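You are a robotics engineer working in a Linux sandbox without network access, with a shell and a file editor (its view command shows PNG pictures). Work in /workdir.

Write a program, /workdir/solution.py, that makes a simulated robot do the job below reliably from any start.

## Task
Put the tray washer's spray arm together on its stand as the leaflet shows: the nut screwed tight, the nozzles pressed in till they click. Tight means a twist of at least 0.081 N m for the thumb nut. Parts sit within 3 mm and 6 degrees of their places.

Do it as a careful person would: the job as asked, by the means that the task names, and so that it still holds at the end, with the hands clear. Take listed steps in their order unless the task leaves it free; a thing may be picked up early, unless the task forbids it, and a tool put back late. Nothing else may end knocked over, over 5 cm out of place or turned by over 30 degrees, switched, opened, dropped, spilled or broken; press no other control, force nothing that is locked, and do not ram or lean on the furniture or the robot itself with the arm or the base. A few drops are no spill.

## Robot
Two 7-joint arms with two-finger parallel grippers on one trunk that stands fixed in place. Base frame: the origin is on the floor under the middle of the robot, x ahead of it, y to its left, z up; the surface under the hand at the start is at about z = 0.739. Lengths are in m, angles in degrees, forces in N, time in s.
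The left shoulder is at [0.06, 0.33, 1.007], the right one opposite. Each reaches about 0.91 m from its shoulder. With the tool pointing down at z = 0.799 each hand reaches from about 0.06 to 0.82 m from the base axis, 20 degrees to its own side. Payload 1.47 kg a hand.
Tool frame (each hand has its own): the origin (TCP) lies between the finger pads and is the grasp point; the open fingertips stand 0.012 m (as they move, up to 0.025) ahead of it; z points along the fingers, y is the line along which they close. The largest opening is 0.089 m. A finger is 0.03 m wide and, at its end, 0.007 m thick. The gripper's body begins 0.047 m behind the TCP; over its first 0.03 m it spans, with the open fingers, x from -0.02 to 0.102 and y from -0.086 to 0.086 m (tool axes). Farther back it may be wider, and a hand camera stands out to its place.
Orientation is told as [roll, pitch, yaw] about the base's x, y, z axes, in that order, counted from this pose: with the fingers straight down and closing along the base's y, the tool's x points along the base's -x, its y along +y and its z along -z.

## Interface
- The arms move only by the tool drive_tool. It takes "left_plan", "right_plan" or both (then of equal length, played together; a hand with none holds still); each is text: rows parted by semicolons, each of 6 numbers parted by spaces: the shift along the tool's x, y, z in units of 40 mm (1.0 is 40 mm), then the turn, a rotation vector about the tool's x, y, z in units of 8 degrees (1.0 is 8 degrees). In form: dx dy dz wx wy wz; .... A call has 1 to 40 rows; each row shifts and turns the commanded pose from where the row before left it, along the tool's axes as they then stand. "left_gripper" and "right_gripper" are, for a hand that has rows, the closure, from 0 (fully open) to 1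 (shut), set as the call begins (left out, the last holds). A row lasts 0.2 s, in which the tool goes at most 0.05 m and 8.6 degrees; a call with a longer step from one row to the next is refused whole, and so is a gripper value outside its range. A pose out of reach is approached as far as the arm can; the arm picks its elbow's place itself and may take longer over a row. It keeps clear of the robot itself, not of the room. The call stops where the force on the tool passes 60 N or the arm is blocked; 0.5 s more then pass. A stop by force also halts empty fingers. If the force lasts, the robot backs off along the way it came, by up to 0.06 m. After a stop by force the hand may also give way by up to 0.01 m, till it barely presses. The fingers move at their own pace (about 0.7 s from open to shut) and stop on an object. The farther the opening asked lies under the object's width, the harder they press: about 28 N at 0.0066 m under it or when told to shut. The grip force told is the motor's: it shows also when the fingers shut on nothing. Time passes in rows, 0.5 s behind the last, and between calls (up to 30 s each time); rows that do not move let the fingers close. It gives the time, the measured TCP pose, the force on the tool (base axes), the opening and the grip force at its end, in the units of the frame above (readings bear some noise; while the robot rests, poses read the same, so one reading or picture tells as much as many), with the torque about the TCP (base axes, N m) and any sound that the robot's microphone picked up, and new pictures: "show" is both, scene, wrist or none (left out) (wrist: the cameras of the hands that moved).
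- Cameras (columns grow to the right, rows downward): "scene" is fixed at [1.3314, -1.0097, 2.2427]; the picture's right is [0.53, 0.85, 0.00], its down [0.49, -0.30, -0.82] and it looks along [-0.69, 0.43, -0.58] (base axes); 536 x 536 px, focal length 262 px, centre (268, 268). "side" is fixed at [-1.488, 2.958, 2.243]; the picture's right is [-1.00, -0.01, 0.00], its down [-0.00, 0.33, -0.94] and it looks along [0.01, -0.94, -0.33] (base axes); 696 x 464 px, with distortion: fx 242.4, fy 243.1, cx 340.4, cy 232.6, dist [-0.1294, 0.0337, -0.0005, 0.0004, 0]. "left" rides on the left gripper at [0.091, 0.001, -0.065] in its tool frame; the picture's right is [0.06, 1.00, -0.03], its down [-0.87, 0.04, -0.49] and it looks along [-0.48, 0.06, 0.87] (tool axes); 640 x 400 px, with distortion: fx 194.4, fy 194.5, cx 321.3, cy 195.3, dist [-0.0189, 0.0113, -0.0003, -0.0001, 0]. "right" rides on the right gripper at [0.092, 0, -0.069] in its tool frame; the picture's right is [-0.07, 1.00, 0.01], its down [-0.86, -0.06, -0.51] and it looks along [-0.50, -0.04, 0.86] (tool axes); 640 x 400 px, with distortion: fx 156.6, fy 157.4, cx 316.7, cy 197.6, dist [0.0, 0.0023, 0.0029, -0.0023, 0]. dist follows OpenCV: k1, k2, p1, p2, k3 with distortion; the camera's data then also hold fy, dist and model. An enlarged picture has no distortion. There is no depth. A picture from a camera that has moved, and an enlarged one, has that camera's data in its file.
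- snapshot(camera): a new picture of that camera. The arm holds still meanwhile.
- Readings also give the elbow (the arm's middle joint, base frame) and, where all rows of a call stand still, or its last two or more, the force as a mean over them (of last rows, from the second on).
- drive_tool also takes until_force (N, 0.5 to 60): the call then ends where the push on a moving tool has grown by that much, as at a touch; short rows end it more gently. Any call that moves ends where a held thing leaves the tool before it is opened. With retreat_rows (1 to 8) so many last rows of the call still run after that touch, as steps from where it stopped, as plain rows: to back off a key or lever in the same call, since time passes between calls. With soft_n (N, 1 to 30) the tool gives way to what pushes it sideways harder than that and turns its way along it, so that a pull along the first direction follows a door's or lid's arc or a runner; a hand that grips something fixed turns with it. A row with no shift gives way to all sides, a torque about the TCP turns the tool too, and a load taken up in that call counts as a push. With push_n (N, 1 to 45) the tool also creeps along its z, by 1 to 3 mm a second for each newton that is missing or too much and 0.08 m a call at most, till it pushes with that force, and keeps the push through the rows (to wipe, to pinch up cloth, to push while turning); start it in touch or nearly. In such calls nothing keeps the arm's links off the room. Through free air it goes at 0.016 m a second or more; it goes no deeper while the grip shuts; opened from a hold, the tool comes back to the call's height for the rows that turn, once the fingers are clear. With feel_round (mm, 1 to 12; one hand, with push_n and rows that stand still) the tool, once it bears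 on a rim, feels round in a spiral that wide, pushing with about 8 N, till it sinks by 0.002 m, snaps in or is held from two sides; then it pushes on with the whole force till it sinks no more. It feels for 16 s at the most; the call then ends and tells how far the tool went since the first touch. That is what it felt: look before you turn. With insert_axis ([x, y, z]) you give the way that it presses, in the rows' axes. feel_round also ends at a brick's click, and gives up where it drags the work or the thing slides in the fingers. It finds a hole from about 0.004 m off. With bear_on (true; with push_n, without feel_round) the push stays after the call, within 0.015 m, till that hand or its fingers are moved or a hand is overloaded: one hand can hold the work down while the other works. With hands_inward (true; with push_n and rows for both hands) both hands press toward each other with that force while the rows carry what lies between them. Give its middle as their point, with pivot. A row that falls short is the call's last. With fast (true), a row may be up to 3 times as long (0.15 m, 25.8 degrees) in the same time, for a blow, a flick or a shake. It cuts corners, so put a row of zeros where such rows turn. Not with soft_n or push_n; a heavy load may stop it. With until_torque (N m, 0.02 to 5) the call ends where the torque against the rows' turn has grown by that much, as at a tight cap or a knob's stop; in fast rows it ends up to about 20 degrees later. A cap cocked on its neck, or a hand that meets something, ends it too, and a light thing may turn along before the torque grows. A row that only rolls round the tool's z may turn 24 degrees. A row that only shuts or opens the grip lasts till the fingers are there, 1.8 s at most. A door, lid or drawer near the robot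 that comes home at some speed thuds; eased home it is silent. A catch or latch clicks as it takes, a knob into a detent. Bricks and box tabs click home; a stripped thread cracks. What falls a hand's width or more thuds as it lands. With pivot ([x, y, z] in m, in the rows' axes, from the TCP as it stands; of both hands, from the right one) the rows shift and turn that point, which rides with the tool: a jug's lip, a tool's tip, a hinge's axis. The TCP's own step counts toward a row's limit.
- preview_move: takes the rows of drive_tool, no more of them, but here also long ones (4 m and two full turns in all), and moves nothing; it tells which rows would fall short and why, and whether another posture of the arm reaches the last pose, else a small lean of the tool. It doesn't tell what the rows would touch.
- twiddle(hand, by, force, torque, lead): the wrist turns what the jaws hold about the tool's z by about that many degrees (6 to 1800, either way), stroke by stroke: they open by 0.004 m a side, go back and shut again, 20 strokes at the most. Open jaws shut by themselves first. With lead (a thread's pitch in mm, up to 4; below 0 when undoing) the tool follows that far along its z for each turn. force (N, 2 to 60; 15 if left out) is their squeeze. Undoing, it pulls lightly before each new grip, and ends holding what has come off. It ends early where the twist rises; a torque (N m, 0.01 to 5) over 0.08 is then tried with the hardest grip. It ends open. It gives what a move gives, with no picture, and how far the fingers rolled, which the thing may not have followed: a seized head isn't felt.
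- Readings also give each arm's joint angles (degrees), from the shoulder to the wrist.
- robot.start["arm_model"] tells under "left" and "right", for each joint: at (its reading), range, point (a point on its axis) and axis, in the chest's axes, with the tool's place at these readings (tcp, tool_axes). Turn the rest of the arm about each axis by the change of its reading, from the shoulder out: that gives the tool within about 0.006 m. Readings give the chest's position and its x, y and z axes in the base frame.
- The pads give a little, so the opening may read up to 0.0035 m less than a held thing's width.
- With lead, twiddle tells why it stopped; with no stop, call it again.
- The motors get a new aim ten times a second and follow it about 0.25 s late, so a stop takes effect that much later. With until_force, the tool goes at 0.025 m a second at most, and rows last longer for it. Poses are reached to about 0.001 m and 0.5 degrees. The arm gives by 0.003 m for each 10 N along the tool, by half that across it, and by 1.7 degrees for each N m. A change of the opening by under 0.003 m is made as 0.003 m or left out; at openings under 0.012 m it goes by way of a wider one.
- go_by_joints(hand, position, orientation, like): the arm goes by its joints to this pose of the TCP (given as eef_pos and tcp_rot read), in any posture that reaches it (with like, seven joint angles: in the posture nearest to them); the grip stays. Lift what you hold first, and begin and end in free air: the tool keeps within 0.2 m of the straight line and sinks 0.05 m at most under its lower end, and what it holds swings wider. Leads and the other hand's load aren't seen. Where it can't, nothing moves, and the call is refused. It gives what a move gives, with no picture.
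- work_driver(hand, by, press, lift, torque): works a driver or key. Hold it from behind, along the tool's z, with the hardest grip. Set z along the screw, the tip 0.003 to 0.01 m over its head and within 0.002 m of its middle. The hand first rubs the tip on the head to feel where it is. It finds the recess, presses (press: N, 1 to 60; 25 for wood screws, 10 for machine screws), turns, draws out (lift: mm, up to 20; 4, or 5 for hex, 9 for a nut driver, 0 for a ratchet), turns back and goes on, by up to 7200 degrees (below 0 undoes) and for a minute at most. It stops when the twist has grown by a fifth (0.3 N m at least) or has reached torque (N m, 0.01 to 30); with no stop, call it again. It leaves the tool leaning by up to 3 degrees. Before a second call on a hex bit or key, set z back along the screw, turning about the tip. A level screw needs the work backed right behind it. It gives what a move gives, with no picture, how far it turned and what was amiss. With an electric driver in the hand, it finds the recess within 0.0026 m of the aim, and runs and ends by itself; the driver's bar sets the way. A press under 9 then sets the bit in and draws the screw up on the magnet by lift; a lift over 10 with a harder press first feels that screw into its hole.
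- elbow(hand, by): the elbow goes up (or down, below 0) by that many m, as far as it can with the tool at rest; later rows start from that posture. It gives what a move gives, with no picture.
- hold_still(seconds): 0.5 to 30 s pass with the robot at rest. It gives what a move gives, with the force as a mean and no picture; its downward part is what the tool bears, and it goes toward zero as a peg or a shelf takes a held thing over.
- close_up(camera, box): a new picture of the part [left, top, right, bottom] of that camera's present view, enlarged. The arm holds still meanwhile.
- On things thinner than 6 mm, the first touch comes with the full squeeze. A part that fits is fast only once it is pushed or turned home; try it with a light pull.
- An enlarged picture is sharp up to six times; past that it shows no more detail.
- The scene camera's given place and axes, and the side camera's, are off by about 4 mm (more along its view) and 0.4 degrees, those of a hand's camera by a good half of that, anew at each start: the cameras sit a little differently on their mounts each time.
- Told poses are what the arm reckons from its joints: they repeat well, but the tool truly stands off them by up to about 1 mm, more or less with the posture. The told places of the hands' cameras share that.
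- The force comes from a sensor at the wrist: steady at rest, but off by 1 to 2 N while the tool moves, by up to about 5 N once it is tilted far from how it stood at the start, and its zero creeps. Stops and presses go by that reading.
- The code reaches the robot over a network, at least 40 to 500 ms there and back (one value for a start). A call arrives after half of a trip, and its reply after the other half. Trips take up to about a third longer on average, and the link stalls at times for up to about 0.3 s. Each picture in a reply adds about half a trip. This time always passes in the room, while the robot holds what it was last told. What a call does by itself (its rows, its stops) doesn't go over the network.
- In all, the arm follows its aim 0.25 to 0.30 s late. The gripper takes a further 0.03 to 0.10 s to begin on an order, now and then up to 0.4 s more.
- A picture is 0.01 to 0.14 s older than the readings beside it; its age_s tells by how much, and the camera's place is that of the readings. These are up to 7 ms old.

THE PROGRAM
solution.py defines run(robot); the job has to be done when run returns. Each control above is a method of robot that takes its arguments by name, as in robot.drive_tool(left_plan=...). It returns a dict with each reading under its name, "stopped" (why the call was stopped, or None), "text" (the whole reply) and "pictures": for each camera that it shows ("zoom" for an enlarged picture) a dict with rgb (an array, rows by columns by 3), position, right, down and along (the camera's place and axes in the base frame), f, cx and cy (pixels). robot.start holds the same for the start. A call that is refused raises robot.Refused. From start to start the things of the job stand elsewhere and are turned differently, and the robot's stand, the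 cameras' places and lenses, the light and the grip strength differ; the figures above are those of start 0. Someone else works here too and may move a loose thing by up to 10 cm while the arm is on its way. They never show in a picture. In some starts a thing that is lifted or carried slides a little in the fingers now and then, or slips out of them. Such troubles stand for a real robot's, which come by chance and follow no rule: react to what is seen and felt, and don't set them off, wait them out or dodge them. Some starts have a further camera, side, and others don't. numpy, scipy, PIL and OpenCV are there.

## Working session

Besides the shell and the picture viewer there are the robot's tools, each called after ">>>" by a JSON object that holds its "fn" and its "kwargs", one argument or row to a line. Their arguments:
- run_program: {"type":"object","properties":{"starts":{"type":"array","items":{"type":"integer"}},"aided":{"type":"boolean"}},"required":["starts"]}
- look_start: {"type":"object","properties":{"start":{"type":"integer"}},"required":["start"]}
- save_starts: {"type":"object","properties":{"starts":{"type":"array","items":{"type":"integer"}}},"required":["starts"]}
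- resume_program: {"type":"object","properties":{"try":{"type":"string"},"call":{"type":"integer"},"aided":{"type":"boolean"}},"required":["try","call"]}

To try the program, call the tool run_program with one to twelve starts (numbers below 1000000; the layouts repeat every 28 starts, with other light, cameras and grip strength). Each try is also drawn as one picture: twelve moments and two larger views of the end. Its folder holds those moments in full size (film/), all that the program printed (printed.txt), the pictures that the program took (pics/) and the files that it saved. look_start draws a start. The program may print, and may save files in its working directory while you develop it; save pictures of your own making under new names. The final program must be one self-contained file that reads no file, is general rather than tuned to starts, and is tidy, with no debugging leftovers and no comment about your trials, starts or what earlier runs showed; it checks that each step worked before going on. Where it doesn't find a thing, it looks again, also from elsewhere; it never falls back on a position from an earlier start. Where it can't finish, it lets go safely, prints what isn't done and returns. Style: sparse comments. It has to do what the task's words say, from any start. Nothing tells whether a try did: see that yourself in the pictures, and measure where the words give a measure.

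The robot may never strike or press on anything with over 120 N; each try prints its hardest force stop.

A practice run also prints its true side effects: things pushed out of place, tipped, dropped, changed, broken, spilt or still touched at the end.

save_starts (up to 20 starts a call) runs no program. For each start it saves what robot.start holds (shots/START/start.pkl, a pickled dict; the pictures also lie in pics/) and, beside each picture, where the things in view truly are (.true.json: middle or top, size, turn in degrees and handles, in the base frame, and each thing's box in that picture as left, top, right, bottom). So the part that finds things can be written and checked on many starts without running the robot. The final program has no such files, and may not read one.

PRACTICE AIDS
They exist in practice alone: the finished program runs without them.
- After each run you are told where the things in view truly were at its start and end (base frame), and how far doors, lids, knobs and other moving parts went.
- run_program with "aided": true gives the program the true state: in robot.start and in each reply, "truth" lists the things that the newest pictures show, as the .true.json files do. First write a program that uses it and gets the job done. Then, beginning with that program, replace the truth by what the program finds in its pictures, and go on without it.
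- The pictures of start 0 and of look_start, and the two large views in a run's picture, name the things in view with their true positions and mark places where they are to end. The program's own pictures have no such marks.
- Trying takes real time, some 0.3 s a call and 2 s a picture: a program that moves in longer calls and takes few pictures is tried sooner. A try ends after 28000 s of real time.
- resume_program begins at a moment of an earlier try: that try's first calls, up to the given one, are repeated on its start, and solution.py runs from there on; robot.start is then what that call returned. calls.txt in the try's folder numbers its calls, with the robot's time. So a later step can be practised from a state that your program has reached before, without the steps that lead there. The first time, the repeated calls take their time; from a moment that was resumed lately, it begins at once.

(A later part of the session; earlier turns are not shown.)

>>> {"fn": "run_program", "kwargs": {
  "starts": [297,298,299,301,302,304,305,307,322,312,308,315]
}}

```text
start 297: the program ran to its end; ended at 775 s after 607 calls; force stops 0; side effects: none; picture: runs/071_start297/film.png
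truly, at the start (base frame, m): spindle stand middle [0.683, 0.024, 0.792], turned 102.0 degrees; yellow bearing ring middle [0.704, -0.18, 0.749], turned 50.0 degrees; black bearing ring middle [0.65, -0.341, 0.749], turned 78.0 degrees; spray arm middle [0.875, -0.198, 0.754], turned 124.0 degrees; red nozzle middle [0.708, 0.271, 0.764], turned 176.0 degrees; blue nozzle middle [0.745, 0.239, 0.764], turned -17.0 degrees; blue nozzle middle [0.637, 0.264, 0.764], turned 64.0 degrees; blue nozzle middle [0.671, 0.303, 0.764], turned -142.0 degrees; blue nozzle middle [0.673, 0.232, 0.764], turned 69.0 degrees; red nozzle middle [0.71, 0.2, 0.764], turned -121.0 degrees; thumb nut middle [0.599, 0.186, 0.752], turned 78.0 degrees; leaflet middle [0.445, -0.016, 0.875], turned 87.0 degrees; descaling basin middle [0.355, 0.478, 0.788], turned 71.0 degrees
truly, at the end (base frame, m): spindle stand middle [0.683, 0.024, 0.792], turned 102.0 degrees; yellow bearing ring middle [0.683, 0.023, 0.792], turned 65.0 degrees; black bearing ring middle [0.683, 0.023, 0.821], turned 102.0 degrees; spray arm middle [0.683, 0.023, 0.806], turned -132.0 degrees; red nozzle middle [0.588, -0.082, 0.819], turned -136.0 degrees; blue nozzle middle [0.745, 0.093, 0.818], turned 44.0 degrees; blue nozzle middle [0.714, 0.058, 0.818], turned -163.0 degrees; blue nozzle middle [0.62, -0.047, 0.818], turned 126.0 degrees; blue nozzle middle [0.651, -0.012, 0.818], turned -26.0 degrees; red nozzle middle [0.777, 0.128, 0.818], turned -177.0 degrees; thumb nut middle [0.683, 0.024, 0.834], turned 16.0 degrees; citric acid box middle [0.484, -0.547, 0.789], turned 48.0 degrees; descaling basin middle [0.355, 0.478, 0.788], turned 71.0 degrees
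The spray arm is assembled.

start 298: the program ran to its end; ended at 839 s after 641 calls; force stops 0; side effects: none; picture: runs/071_start298/film.png
truly, at the start (base frame, m): spindle stand middle [0.574, 0.046, 0.787], turned 73.0 degrees; yellow bearing ring middle [0.691, -0.186, 0.744], turned 66.0 degrees; black bearing ring middle [0.528, 0.21, 0.744], turned 122.0 degrees; spray arm middle [0.802, -0.108, 0.748], turned 77.0 degrees; red nozzle middle [0.67, 0.274, 0.759], turned -28.0 degrees; blue nozzle middle [0.699, 0.234, 0.759], turned 134.0 degrees; blue nozzle middle [0.627, 0.243, 0.759], turned 78.0 degrees; blue nozzle middle [0.641, 0.314, 0.759], turned 122.0 degrees; blue nozzle middle [0.656, 0.202, 0.759], turned -176.0 degrees; red nozzle middle [0.598, 0.283, 0.759], turned -8.0 degrees; thumb nut middle [0.69, -0.312, 0.746], turned 91.0 degrees; leaflet middle [0.319, 0.011, 0.861], turned 93.0 degrees; descaling basin middle [0.403, 0.517, 0.779], turned 66.0 degrees; nozzle holder middle [0.649, 0.258, 0.747], turned 126.0 degrees
truly, at the end (base frame, m): spindle stand middle [0.575, 0.047, 0.787], turned 72.0 degrees; yellow bearing ring middle [0.575, 0.047, 0.787], turned 96.0 degrees; black bearing ring middle [0.575, 0.046, 0.816], turned 110.0 degrees; spray arm middle [0.575, 0.047, 0.802], turned 138.0 degrees; red nozzle middle [0.682, -0.048, 0.814], turned -55.0 degrees; blue nozzle middle [0.647, -0.017, 0.814], turned 137.0 degrees; blue nozzle middle [0.504, 0.11, 0.814], turned 81.0 degrees; blue nozzle middle [0.611, 0.015, 0.814], turned 141.0 degrees; blue nozzle middle [0.54, 0.079, 0.814], turned -157.0 degrees; red nozzle middle [0.468, 0.142, 0.814], turned -123.0 degrees; thumb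 nut middle [0.575, 0.047, 0.83], turned -75.0 degrees; descaling basin middle [0.403, 0.517, 0.779], turned 66.0 degrees; citric acid box middle [0.275, -0.428, 0.765], turned 67.0 degrees
The spray arm is assembled.

start 299: the program ran to its end; ended at 685 s after 496 calls; force stops 0; side effects: none; picture: runs/071_start299/film.png
truly, at the start (base frame, m): spindle stand middle [0.65, 0.046, 0.79], turned 103.0 degrees; yellow bearing ring middle [0.695, -0.165, 0.748], turned 104.0 degrees; black bearing ring middle [0.717, -0.239, 0.748], turned 74.0 degrees; spray arm middle [0.84, -0.056, 0.752], turned 86.0 degrees; red nozzle middle [0.682, 0.338, 0.762], turned 70.0 degrees; blue nozzle middle [0.788, 0.307, 0.762], turned 64.0 degrees; blue nozzle middle [0.716, 0.304, 0.762], turned -74.0 degrees; blue nozzle middle [0.751, 0.27, 0.762], turned 35.0 degrees; blue nozzle middle [0.753, 0.341, 0.762], turned 155.0 degrees; red nozzle middle [0.719, 0.375, 0.762], turned -122.0 degrees; thumb nut middle [0.581, 0.196, 0.75], turned 100.0 degrees; leaflet middle [0.406, -0.013, 0.882], turned 93.0 degrees; descaling basin middle [0.452, 0.522, 0.785], turned 35.0 degrees; nozzle holder middle [0.735, 0.322, 0.751], turned 135.0 degrees
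truly, at the end (base frame, m): spindle stand middle [0.65, 0.046, 0.79], turned 103.0 degrees; yellow bearing ring middle [0.65, 0.046, 0.79], turned 118.0 degrees; black bearing ring middle [0.65, 0.046, 0.819], turned -164.0 degrees; spray arm middle [0.65, 0.045, 0.804], turned 70.0 degrees; red nozzle middle [0.603, -0.086, 0.817], turned 82.0 degrees; blue nozzle middle [0.682, 0.133, 0.816], turned -15.0 degrees; blue nozzle middle [0.634, 0.002, 0.817], turned -136.0 degrees; blue nozzle middle [0.618, -0.042, 0.817], turned 31.0 degrees; blue nozzle middle [0.666, 0.089, 0.817], turned 116.0 degrees; red nozzle middle [0.697, 0.177, 0.816], turned 178.0 degrees; thumb nut middle [0.65, 0.046, 0.832], turned -13.0 degrees; citric acid box middle [0.429, -0.456, 0.813], turned 1.0 degrees; descaling basin middle [0.452, 0.522, 0.785], turned 35.0 degrees
The spray arm is assembled.

start 301: the program ran to its end; ended at 758 s after 467 calls; force stops 0; side effects: none; picture: runs/071_start301/film.png
truly, at the start (base frame, m): spindle stand middle [0.573, 0.099, 0.78], turned 88.0 degrees; yellow bearing ring middle [0.687, -0.319, 0.737], turned 80.0 degrees; black bearing ring middle [0.537, -0.227, 0.737], turned 81.0 degrees; spray arm middle [0.856, -0.081, 0.742], turned 66.0 degrees; red nozzle middle [0.715, 0.303, 0.752], turned -19.0 degrees; blue nozzle middle [0.786, 0.292, 0.752], turned -4.0 degrees; blue nozzle middle [0.688, 0.343, 0.752], turned -90.0 degrees; blue nozzle middle [0.731, 0.373, 0.752], turned 112.0 degrees; blue nozzle middle [0.758, 0.333, 0.752], turned -16.0 degrees; red nozzle middle [0.743, 0.263, 0.752], turned -158.0 degrees; thumb nut middle [0.558, 0.238, 0.74], turned 101.0 degrees; leaflet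 middle [0.344, 0.005, 0.861], turned 98.0 degrees; descaling basin middle [0.326, 0.544, 0.779], turned 61.0 degrees
truly, at the end (base frame, m): spindle stand middle [0.573, 0.099, 0.78], turned 88.0 degrees; yellow bearing ring middle [0.573, 0.098, 0.78], turned 125.0 degrees; black bearing ring middle [0.573, 0.098, 0.809], turned 109.0 degrees; spray arm middle [0.573, 0.098, 0.794], turned 58.0 degrees; red nozzle middle [0.498, -0.021, 0.806], turned -80.0 degrees; blue nozzle middle [0.622, 0.178, 0.806], turned -6.0 degrees; blue nozzle middle [0.523, 0.019, 0.807], turned -151.0 degrees; blue nozzle middle [0.598, 0.138, 0.806], turned 122.0 degrees; blue nozzle middle [0.548, 0.059, 0.807], turned -74.0 degrees; red nozzle middle [0.647, 0.218, 0.806], turned 169.0 degrees; thumb nut middle [0.573, 0.099, 0.822], turned 0.0 degrees; descaling basin middle [0.326, 0.544, 0.779], turned 61.0 degrees; citric acid box middle [0.347, -0.394, 0.756], turned 106.0 degrees
The spray arm is assembled.

start 302: the program ran to its end; ended at 831 s after 642 calls; force stops 0; side effects: none; picture: runs/071_start302/film.png
truly, at the start (base frame, m): spindle stand middle [0.583, -0.082, 0.788], turned 82.0 degrees; yellow bearing ring middle [0.624, -0.33, 0.744], turned 68.0 degrees; black bearing ring middle [0.522, -0.29, 0.744], turned 111.0 degrees; spray arm middle [0.828, -0.228, 0.749], turned 91.0 degrees; red nozzle middle [0.655, 0.133, 0.759], turned 2.0 degrees; blue nozzle middle [0.687, 0.066, 0.759], turned -17.0 degrees; blue nozzle middle [0.673, 0.18, 0.759], turned 7.0 degrees; blue nozzle middle [0.705, 0.113, 0.759], turned -108.0 degrees; blue nozzle middle [0.724, 0.16, 0.759], turned 133.0 degrees; red nozzle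 middle [0.637, 0.086, 0.759], turned -116.0 degrees; thumb nut middle [0.566, 0.126, 0.747], turned 98.0 degrees; leaflet middle [0.381, 0.069, 0.864], turned 80.0 degrees; descaling basin middle [0.358, 0.401, 0.785], turned 124.0 degrees; citric acid box middle [0.318, -0.451, 0.764], turned 60.0 degrees; nozzle holder middle [0.68, 0.123, 0.748], turned 69.0 degrees
truly, at the end (base frame, m): spindle stand middle [0.583, -0.082, 0.788], turned 82.0 degrees; yellow bearing ring middle [0.583, -0.083, 0.788], turned 96.0 degrees; black bearing ring middle [0.583, -0.083, 0.818], turned 123.0 degrees; spray arm middle [0.583, -0.083, 0.803], turned 116.0 degrees; red nozzle middle [0.52, 0.048, 0.815], turned 57.0 degrees; blue nozzle middle [0.625, -0.17, 0.816], turned 40.0 degrees; blue nozzle middle [0.604, -0.127, 0.816], turned -113.0 degrees; blue nozzle middle [0.541, 0.004, 0.816], turned -157.0 degrees; blue nozzle middle [0.562, -0.039, 0.816], turned 22.0 degrees; red nozzle middle [0.646, -0.214, 0.815], turned -59.0 degrees; thumb nut middle [0.583, -0.082, 0.832], turned -7.0 degrees; descaling basin middle [0.358, 0.401, 0.785], turned 124.0 degrees; citric acid box middle [0.318, -0.451, 0.764], turned 60.0 degrees
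The spray arm is assembled.

start 304: the program ran to its end; ended at 905 s after 648 calls; force stops 0; side effects: none; picture: runs/071_start304/film.png
truly, at the start (base frame, m): spindle stand middle [0.569, -0.088, 0.789], turned 111.0 degrees; yellow bearing ring middle [0.587, -0.326, 0.747], turned 114.0 degrees; black bearing ring middle [0.635, -0.304, 0.747], turned 118.0 degrees; spray arm middle [0.852, -0.125, 0.751], turned 63.0 degrees; red nozzle middle [0.66, 0.227, 0.761], turned -35.0 degrees; blue nozzle middle [0.68, 0.119, 0.761], turned 110.0 degrees; blue nozzle middle [0.645, 0.181, 0.761], turned -132.0 degrees; blue nozzle middle [0.709, 0.211, 0.761], turned 133.0 degrees; blue nozzle middle [0.695, 0.165, 0.761], turned -42.0 degrees; red nozzle middle [0.63, 0.134, 0.761], turned -34.0 degrees; thumb nut middle [0.522, 0.171, 0.749], turned 68.0 degrees; leaflet middle [0.358, -0.023, 0.87], turned 87.0 degrees; descaling basin middle [0.358, 0.414, 0.786], turned 62.0 degrees; nozzle holder middle [0.67, 0.173, 0.75], turned 72.0 degrees; citric acid box middle [0.353, -0.448, 0.766], turned 64.0 degrees
truly, at the end (base frame, m): spindle stand middle [0.57, -0.088, 0.789], turned 111.0 degrees; yellow bearing ring middle [0.569, -0.088, 0.789], turned 145.0 degrees; black bearing ring middle [0.569, -0.088, 0.818], turned 143.0 degrees; spray arm middle [0.569, -0.088, 0.804], turned 60.0 degrees; red nozzle middle [0.5, -0.21, 0.816], turned -60.0 degrees; blue nozzle middle [0.592, -0.048, 0.816], turned 92.0 degrees; blue nozzle middle [0.615, -0.007, 0.816], turned -150.0 degrees; blue nozzle middle [0.546, -0.129, 0.816], turned 122.0 degrees; blue nozzle middle [0.523, -0.169, 0.816], turned -161.0 degrees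; red nozzle middle [0.638, 0.033, 0.815], turned 25.0 degrees; thumb nut middle [0.57, -0.088, 0.831], turned -91.0 degrees; citric acid box middle [0.353, -0.448, 0.766], turned 64.0 degrees; descaling basin middle [0.358, 0.414, 0.786], turned 62.0 degrees
The spray arm is assembled.

start 305: the simulator could not run this start; take another

start 307: the program ran to its end; ended at 656 s after 521 calls; force stops 0; side effects: none; picture: runs/071_start307/film.png
truly, at the start (base frame, m): spindle stand middle [0.687, -0.005, 0.797], turned -83.0 degrees; black bearing ring middle [0.792, 0.299, 0.753], turned -119.0 degrees; yellow bearing ring middle [0.731, 0.197, 0.753], turned -126.0 degrees; spray arm middle [0.614, 0.309, 0.758], turned -94.0 degrees; red nozzle middle [0.643, -0.2, 0.768], turned 174.0 degrees; blue nozzle middle [0.552, -0.131, 0.768], turned 171.0 degrees; blue nozzle middle [0.622, -0.154, 0.768], turned -26.0 degrees; blue nozzle middle [0.601, -0.108, 0.768], turned 88.0 degrees; blue nozzle middle [0.573, -0.176, 0.768], turned 64.0 degrees; red nozzle middle [0.594, -0.222, 0.768], turned 170.0 degrees; thumb nut middle [0.76, -0.182, 0.756], turned -109.0 degrees; nozzle holder middle [0.597, -0.165, 0.757], turned -66.0 degrees
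truly, at the end (base frame, m): spindle stand middle [0.69, -0.005, 0.797], turned -88.0 degrees; yellow bearing ring middle [0.69, -0.005, 0.826], turned -68.0 degrees; spray arm middle [0.689, -0.006, 0.812], turned 102.0 degrees; red nozzle middle [0.66, 0.136, 0.824], turned -129.0 degrees; blue nozzle middle [0.68, 0.042, 0.825], turned 150.0 degrees; blue nozzle middle [0.699, -0.053, 0.825], turned 155.0 degrees; blue nozzle middle [0.67, 0.089, 0.824], turned 53.0 degrees; blue nozzle middle [0.709, -0.1, 0.824], turned 17.0 degrees; red nozzle middle [0.718, -0.147, 0.825], turned 108.0 degrees; thumb nut middle [0.69, -0.005, 0.84], turned 104.0 degrees
The spray arm is assembled.

start 322: the program ran to its end; ended at 889 s after 675 calls; force stops 0; side effects: none; picture: runs/071_start322/film.png
truly, at the start (base frame, m): spindle stand middle [0.619, -0.113, 0.784], turned 93.0 degrees; yellow bearing ring middle [0.496, -0.321, 0.739], turned 87.0 degrees; black bearing ring middle [0.598, -0.401, 0.739], turned 60.0 degrees; spray arm middle [0.881, -0.298, 0.744], turned 99.0 degrees; red nozzle middle [0.702, 0.14, 0.755], turned 0.0 degrees; blue nozzle middle [0.775, 0.123, 0.755], turned 81.0 degrees; blue nozzle middle [0.677, 0.184, 0.755], turned -167.0 degrees; blue nozzle middle [0.728, 0.096, 0.755], turned 55.0 degrees; blue nozzle middle [0.724, 0.211, 0.755], turned -123.0 degrees; red nozzle middle [0.75, 0.167, 0.755], turned 156.0 degrees; thumb nut middle [0.583, 0.003, 0.742], turned 93.0 degrees; leaflet middle [0.392, -0.055, 0.858], turned 99.0 degrees
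truly, at the end (base frame, m): spindle stand middle [0.619, -0.113, 0.784], turned 93.0 degrees; yellow bearing ring middle [0.619, -0.113, 0.783], turned 103.0 degrees; black bearing ring middle [0.619, -0.113, 0.813], turned 91.0 degrees; spray arm middle [0.619, -0.114, 0.799], turned 68.0 degrees; red nozzle middle [0.673, 0.022, 0.811], turned 68.0 degrees; blue nozzle middle [0.655, -0.023, 0.811], turned 0.0 degrees; blue nozzle middle [0.637, -0.068, 0.811], turned 124.0 degrees; blue nozzle middle [0.583, -0.204, 0.811], turned -56.0 degrees; blue nozzle middle [0.601, -0.159, 0.811], turned 126.0 degrees; red nozzle middle [0.565, -0.249, 0.811], turned 58.0 degrees; thumb nut middle [0.619, -0.113, 0.828], turned 131.0 degrees; citric acid box middle [0.379, -0.62, 0.761], turned 101.0 degrees
The spray arm is assembled.

start 312: the program ran to its end; ended at 751 s after 458 calls; force stops 0; side effects: none; picture: runs/071_start312/film.png
truly, at the start (base frame, m): spindle stand middle [0.652, 0.0, 0.796], turned 81.0 degrees; yellow bearing ring middle [0.652, -0.304, 0.753], turned 35.0 degrees; black bearing ring middle [0.558, -0.26, 0.753], turned 81.0 degrees; spray arm middle [0.794, -0.283, 0.758], turned 84.0 degrees; red nozzle middle [0.678, 0.218, 0.768], turned 4.0 degrees; blue nozzle middle [0.744, 0.25, 0.768], turned 114.0 degrees; blue nozzle middle [0.693, 0.266, 0.768], turned 19.0 degrees; blue nozzle middle [0.664, 0.171, 0.768], turned 126.0 degrees; blue nozzle middle [0.73, 0.203, 0.768], turned -21.0 degrees; red nozzle middle [0.715, 0.155, 0.768], turned -90.0 degrees; thumb nut middle [0.566, 0.128, 0.755], turned 98.0 degrees; leaflet middle [0.405, 0.083, 0.883], turned 84.0 degrees; descaling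 basin middle [0.522, 0.48, 0.79], turned 82.0 degrees
truly, at the end (base frame, m): spindle stand middle [0.651, -0.001, 0.796], turned 81.0 degrees; yellow bearing ring middle [0.651, -0.001, 0.796], turned 66.0 degrees; black bearing ring middle [0.651, -0.001, 0.826], turned 101.0 degrees; spray arm middle [0.651, 0.0, 0.811], turned 39.0 degrees; red nozzle middle [0.539, -0.091, 0.824], turned -4.0 degrees; blue nozzle middle [0.577, -0.061, 0.824], turned 145.0 degrees; blue nozzle middle [0.725, 0.059, 0.824], turned -22.0 degrees; blue nozzle middle [0.614, -0.031, 0.824], turned 91.0 degrees; blue nozzle middle [0.688, 0.03, 0.824], turned -60.0 degrees; red nozzle middle [0.762, 0.09, 0.824], turned -27.0 degrees; thumb nut middle [0.651, -0.001, 0.839], turned -108.0 degrees; descaling basin middle [0.522, 0.48, 0.79], turned 82.0 degrees; citric acid box middle [0.345, -0.497, 0.772], turned 119.0 degrees
The spray arm is assembled.

start 308: the program ran to its end; ended at 621 s after 493 calls; force stops 0; side effects: none; picture: runs/071_start308/film.png
truly, at the start (base frame, m): spindle stand middle [0.709, 0.075, 0.787], turned -90.0 degrees; black bearing ring middle [0.878, 0.375, 0.744], turned -89.0 degrees; yellow bearing ring middle [0.766, 0.298, 0.744], turned -95.0 degrees; spray arm middle [0.523, 0.222, 0.749], turned -81.0 degrees; red nozzle middle [0.557, -0.27, 0.759], turned 68.0 degrees; blue nozzle middle [0.545, -0.172, 0.759], turned 56.0 degrees; blue nozzle middle [0.604, -0.215, 0.759], turned 38.0 degrees; blue nozzle middle [0.598, -0.166, 0.759], turned 164.0 degrees; blue nozzle middle [0.551, -0.221, 0.759], turned -100.0 degrees; red nozzle middle [0.61, -0.263, 0.759], turned -74.0 degrees; thumb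 nut middle [0.75, -0.086, 0.747], turned -99.0 degrees; nozzle holder middle [0.578, -0.218, 0.748], turned -83.0 degrees
truly, at the end (base frame, m): spindle stand middle [0.709, 0.075, 0.787], turned -90.0 degrees; black bearing ring middle [0.709, 0.075, 0.787], turned -49.0 degrees; yellow bearing ring middle [0.709, 0.075, 0.816], turned -108.0 degrees; spray arm middle [0.709, 0.074, 0.802], turned 141.0 degrees; red nozzle middle [0.599, 0.163, 0.814], turned -180.0 degrees; blue nozzle middle [0.746, 0.045, 0.814], turned 96.0 degrees; blue nozzle middle [0.635, 0.133, 0.814], turned 0.0 degrees; blue nozzle middle [0.672, 0.104, 0.814], turned -177.0 degrees; blue nozzle middle [0.783, 0.015, 0.814], turned -46.0 degrees; red nozzle middle [0.819, -0.014, 0.814], turned -172.0 degrees; thumb nut middle [0.709, 0.075, 0.83], turned -99.0 degrees
The spray arm is assembled.

start 315: the program ran to its end; ended at 639 s after 453 calls; force stops 0; side effects: none; picture: runs/071_start315/film.png
truly, at the start (base frame, m): spindle stand middle [0.588, -0.028, 0.783], turned 127.0 degrees; yellow bearing ring middle [0.677, -0.267, 0.739], turned 55.0 degrees; black bearing ring middle [0.604, -0.312, 0.739], turned 82.0 degrees; spray arm middle [0.855, -0.169, 0.744], turned 57.0 degrees; red nozzle middle [0.688, 0.173, 0.754], turned 16.0 degrees; blue nozzle middle [0.659, 0.242, 0.754], turned -135.0 degrees; blue nozzle middle [0.679, 0.288, 0.754], turned -26.0 degrees; blue nozzle middle [0.638, 0.195, 0.754], turned -141.0 degrees; blue nozzle middle [0.708, 0.22, 0.754], turned -120.0 degrees; red nozzle middle [0.729, 0.266, 0.754], turned -62.0 degrees; thumb nut middle [0.55, 0.23, 0.741], turned 102.0 degrees; descaling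 basin middle [0.31, 0.479, 0.778], turned 121.0 degrees; leaflet middle [0.337, 0.002, 0.863], turned 89.0 degrees
truly, at the end (base frame, m): spindle stand middle [0.588, -0.028, 0.783], turned 127.0 degrees; yellow bearing ring middle [0.588, -0.028, 0.783], turned 89.0 degrees; black bearing ring middle [0.588, -0.029, 0.813], turned 114.0 degrees; spray arm middle [0.588, -0.029, 0.798], turned 105.0 degrees; red nozzle middle [0.626, -0.169, 0.811], turned -150.0 degrees; blue nozzle middle [0.613, -0.122, 0.811], turned -44.0 degrees; blue nozzle middle [0.575, 0.018, 0.811], turned 32.0 degrees; blue nozzle middle [0.601, -0.076, 0.811], turned -93.0 degrees; blue nozzle middle [0.562, 0.065, 0.811], turned -91.0 degrees; red nozzle middle [0.549, 0.112, 0.811], turned -106.0 degrees; thumb nut middle [0.588, -0.028, 0.827], turned 137.0 degrees; citric acid box middle [0.363, -0.439, 0.759], turned 79.0 degrees; descaling basin middle [0.31, 0.479, 0.778], turned 121.0 degrees
The spray arm is assembled.
```

```bash
cd /workdir && python3 - <<'E'
import cv2,numpy as np,glob,re
tiles=[];ends=[]
for d in sorted(glob.glob('runs/071_start*')):
    fs=sorted((f for f in glob.glob(d+'/pics/*.png') if '/000_' not in f),key=lambda f:int(f.split('/')[-1].split('_')[0]))
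    if not fs: continue
    z=[f for f in fs if 'zoom' in f]
    seq=''.join('z' if 'zoom' in f else 'S' for f in fs)
    print(d[-3:],len(z),seq[15:])
    for L,f in ((tiles,z[6]),(ends,z[-1])):
        im=cv2.resize(cv2.imread(f),(480,300),interpolation=cv2.INTER_AREA); cv2.putText(im,d[-3:],(3,18),0,.7,(255,0,255),2); L.append(im)
for L,n in ((tiles,'a'),(ends,'b')):
    L+= [np.zeros_like(L[0])]*(12-len(L))
    cv2.imwrite(f'pics/{n}.png',np.vstack([np.hstack(L[i:i+3]) for i in range(0,12,3)]))
E
```

```text
297 76 zzzzSSSSSzzzzzzzzzzzzzzzzzzzzzzzzzzzzzzzzzzzzzzzzzzzzzzzzzzzzzzzzzzzzzzzzz
298 82 zzzzSSSzzzzzzzzzzzzzzzzzzzzzzzzzzzzzzzzzzzzzzzzzzzzzzzzzzzzzzzzzzzzzzzzzzzzzzz
299 67 zzzzSSSSSzzzzzzzzzzzzzzzzzzzzzzzzzzzzzzzzzzzzzzzzzzzzzzzzzzzzzzzz
301 64 zzzzSSSzzzzzzzzzzzzzzzzzzzzzzzzzzzzzzzzzzzzzzzzzzzzzzzzzzzzz
302 82 zzzzSSSzzzzzzzzzzzzzzzzzzzzzzzzzzzzzzzzzzzzzzzzzzzzzzzzzzzzzzzzzzzzzzzzzzzzzzz
304 82 zzzzSSSzzzzzzzzzzzzzzzzzzzzzzzzzzzzzzzzzzzzzzzzzzzzzzzzzzzzzzzzzzzzzzzzzzzzzzz
307 78 zzzzSzzzzzzzzzzzzzzzzzzzzzzzzzzzzzzzzzzzzzzzzzzzzzzzzzzzzzzzzzzzzzzzzzzz
308 67 zzzzSzzzzzzzzzzzzzzzzzzzzzzzzzzzzzzzzzzzzzzzzzzzzzzzzzzzzzzzz
312 64 zzzzSSSzzzzzzzzzzzzzzzzzzzzzzzzzzzzzzzzzzzzzzzzzzzzzzzzzzzzz
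315 64 zzzzSSSzzzzzzzzzzzzzzzzzzzzzzzzzzzzzzzzzzzzzzzzzzzzzzzzzzzzz
322 82 zzzzSSSSzzzzzzzzzzzzzzzzzzzzzzzzzzzzzzzzzzzzzzzzzzzzzzzzzzzzzzzzzzzzzzzzzzzzzzz
```

View /workdir/pics/a.png

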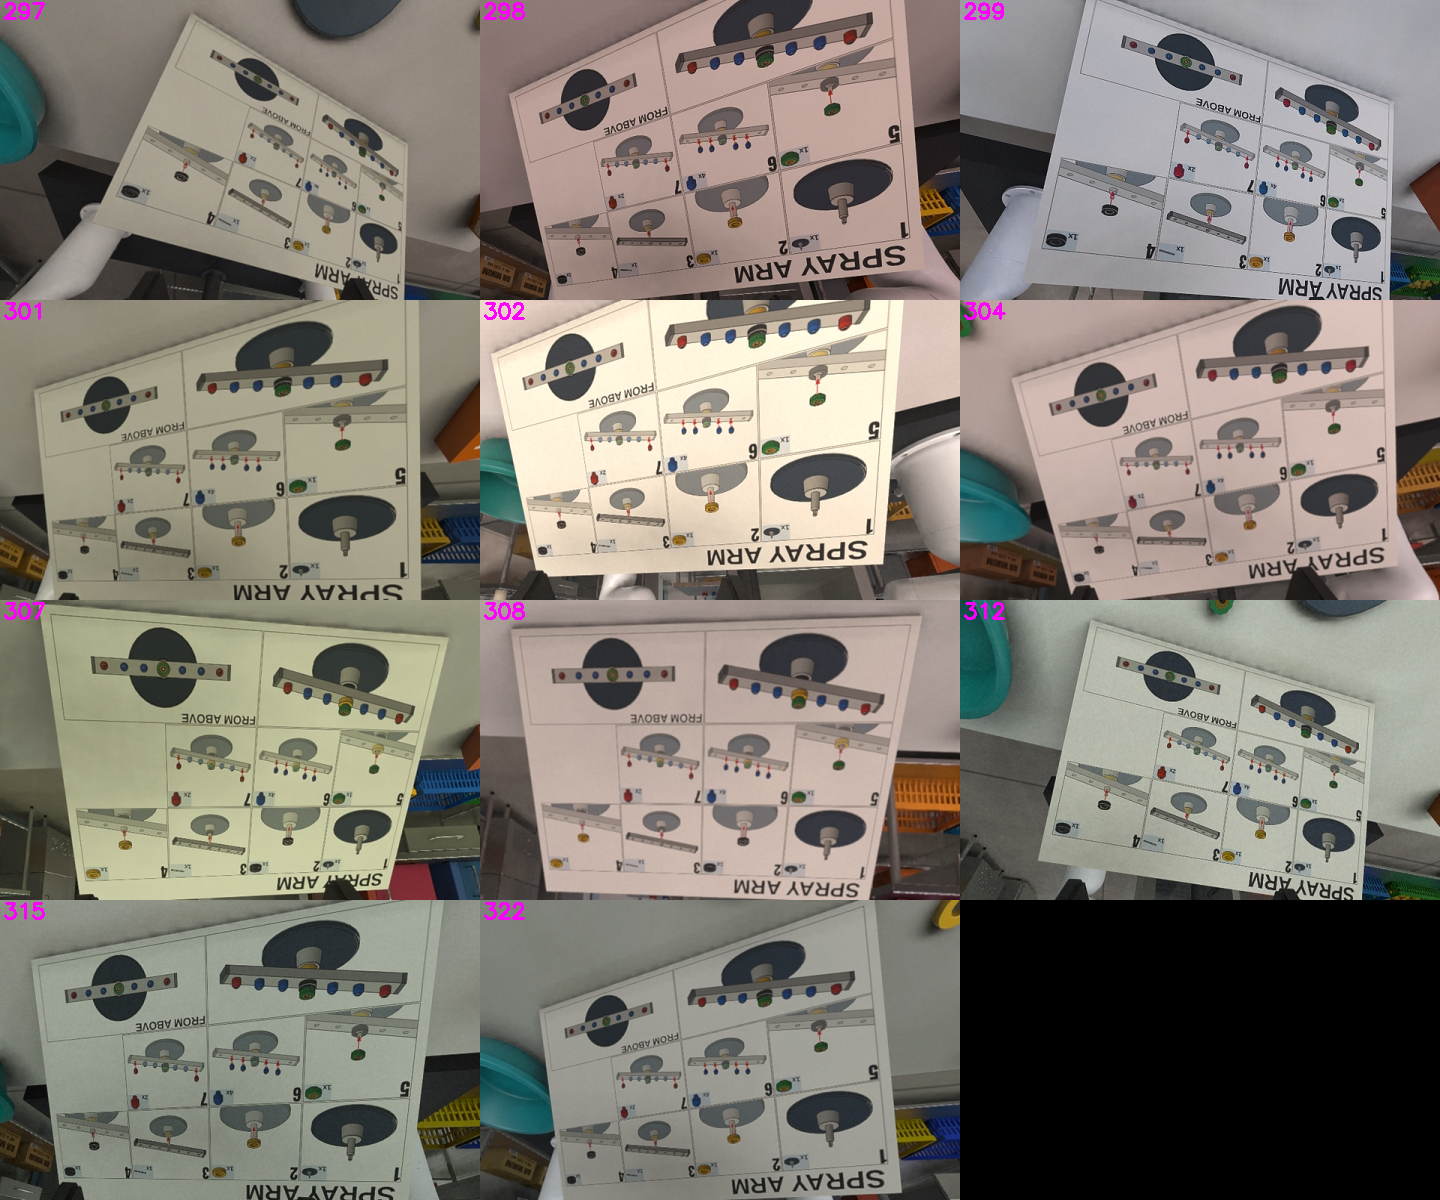

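View /workdir/pics/b.png

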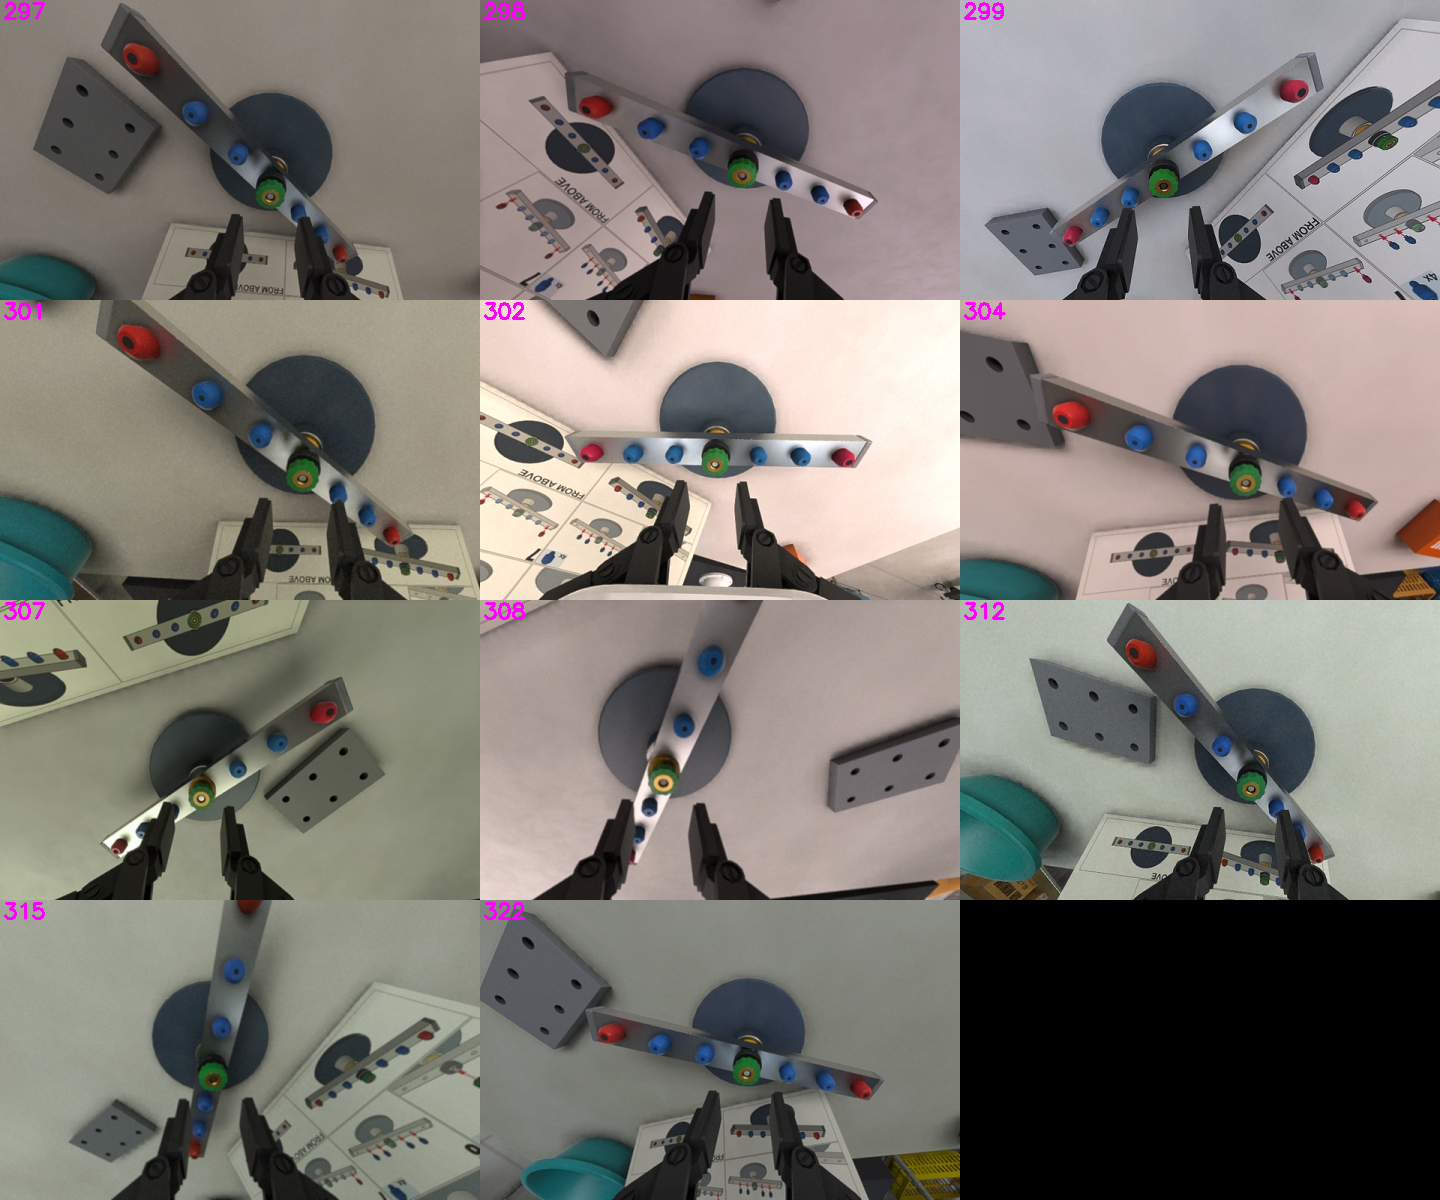

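```bash
cd /workdir && cmp solution.py runs/071_start315/solution.py && echo "same as tested" && grep -n -E "^(import|from) " solution.py; grep -c -E "truth|pickle|open\(" solution.py; grep -n "#" solution.py | grep -v -- "----" | cut -c1-140; pgrep -af "dev/" ; grep -E "= stroke" runs/070_start294/log.txt | tail -3
```

```text
same as tested
2:import copy
3:import itertools
4:from contextlib import suppress
5:from functools import partial
7:import cv2
8:import numpy as np
9:from scipy import ndimage
10:from scipy.spatial.distance import cdist
11:from scipy.spatial.transform import Rotation
0
353:PROFILES = {  # (radius, height) in mm from foot to top, before scaling
452 bash /dev/fd/3
18019 bash /dev/fd/3
18020 bash /dev/fd/3
 = stroke -0.00983 
 = stroke 0.17 
 = stroke 0.569 
```

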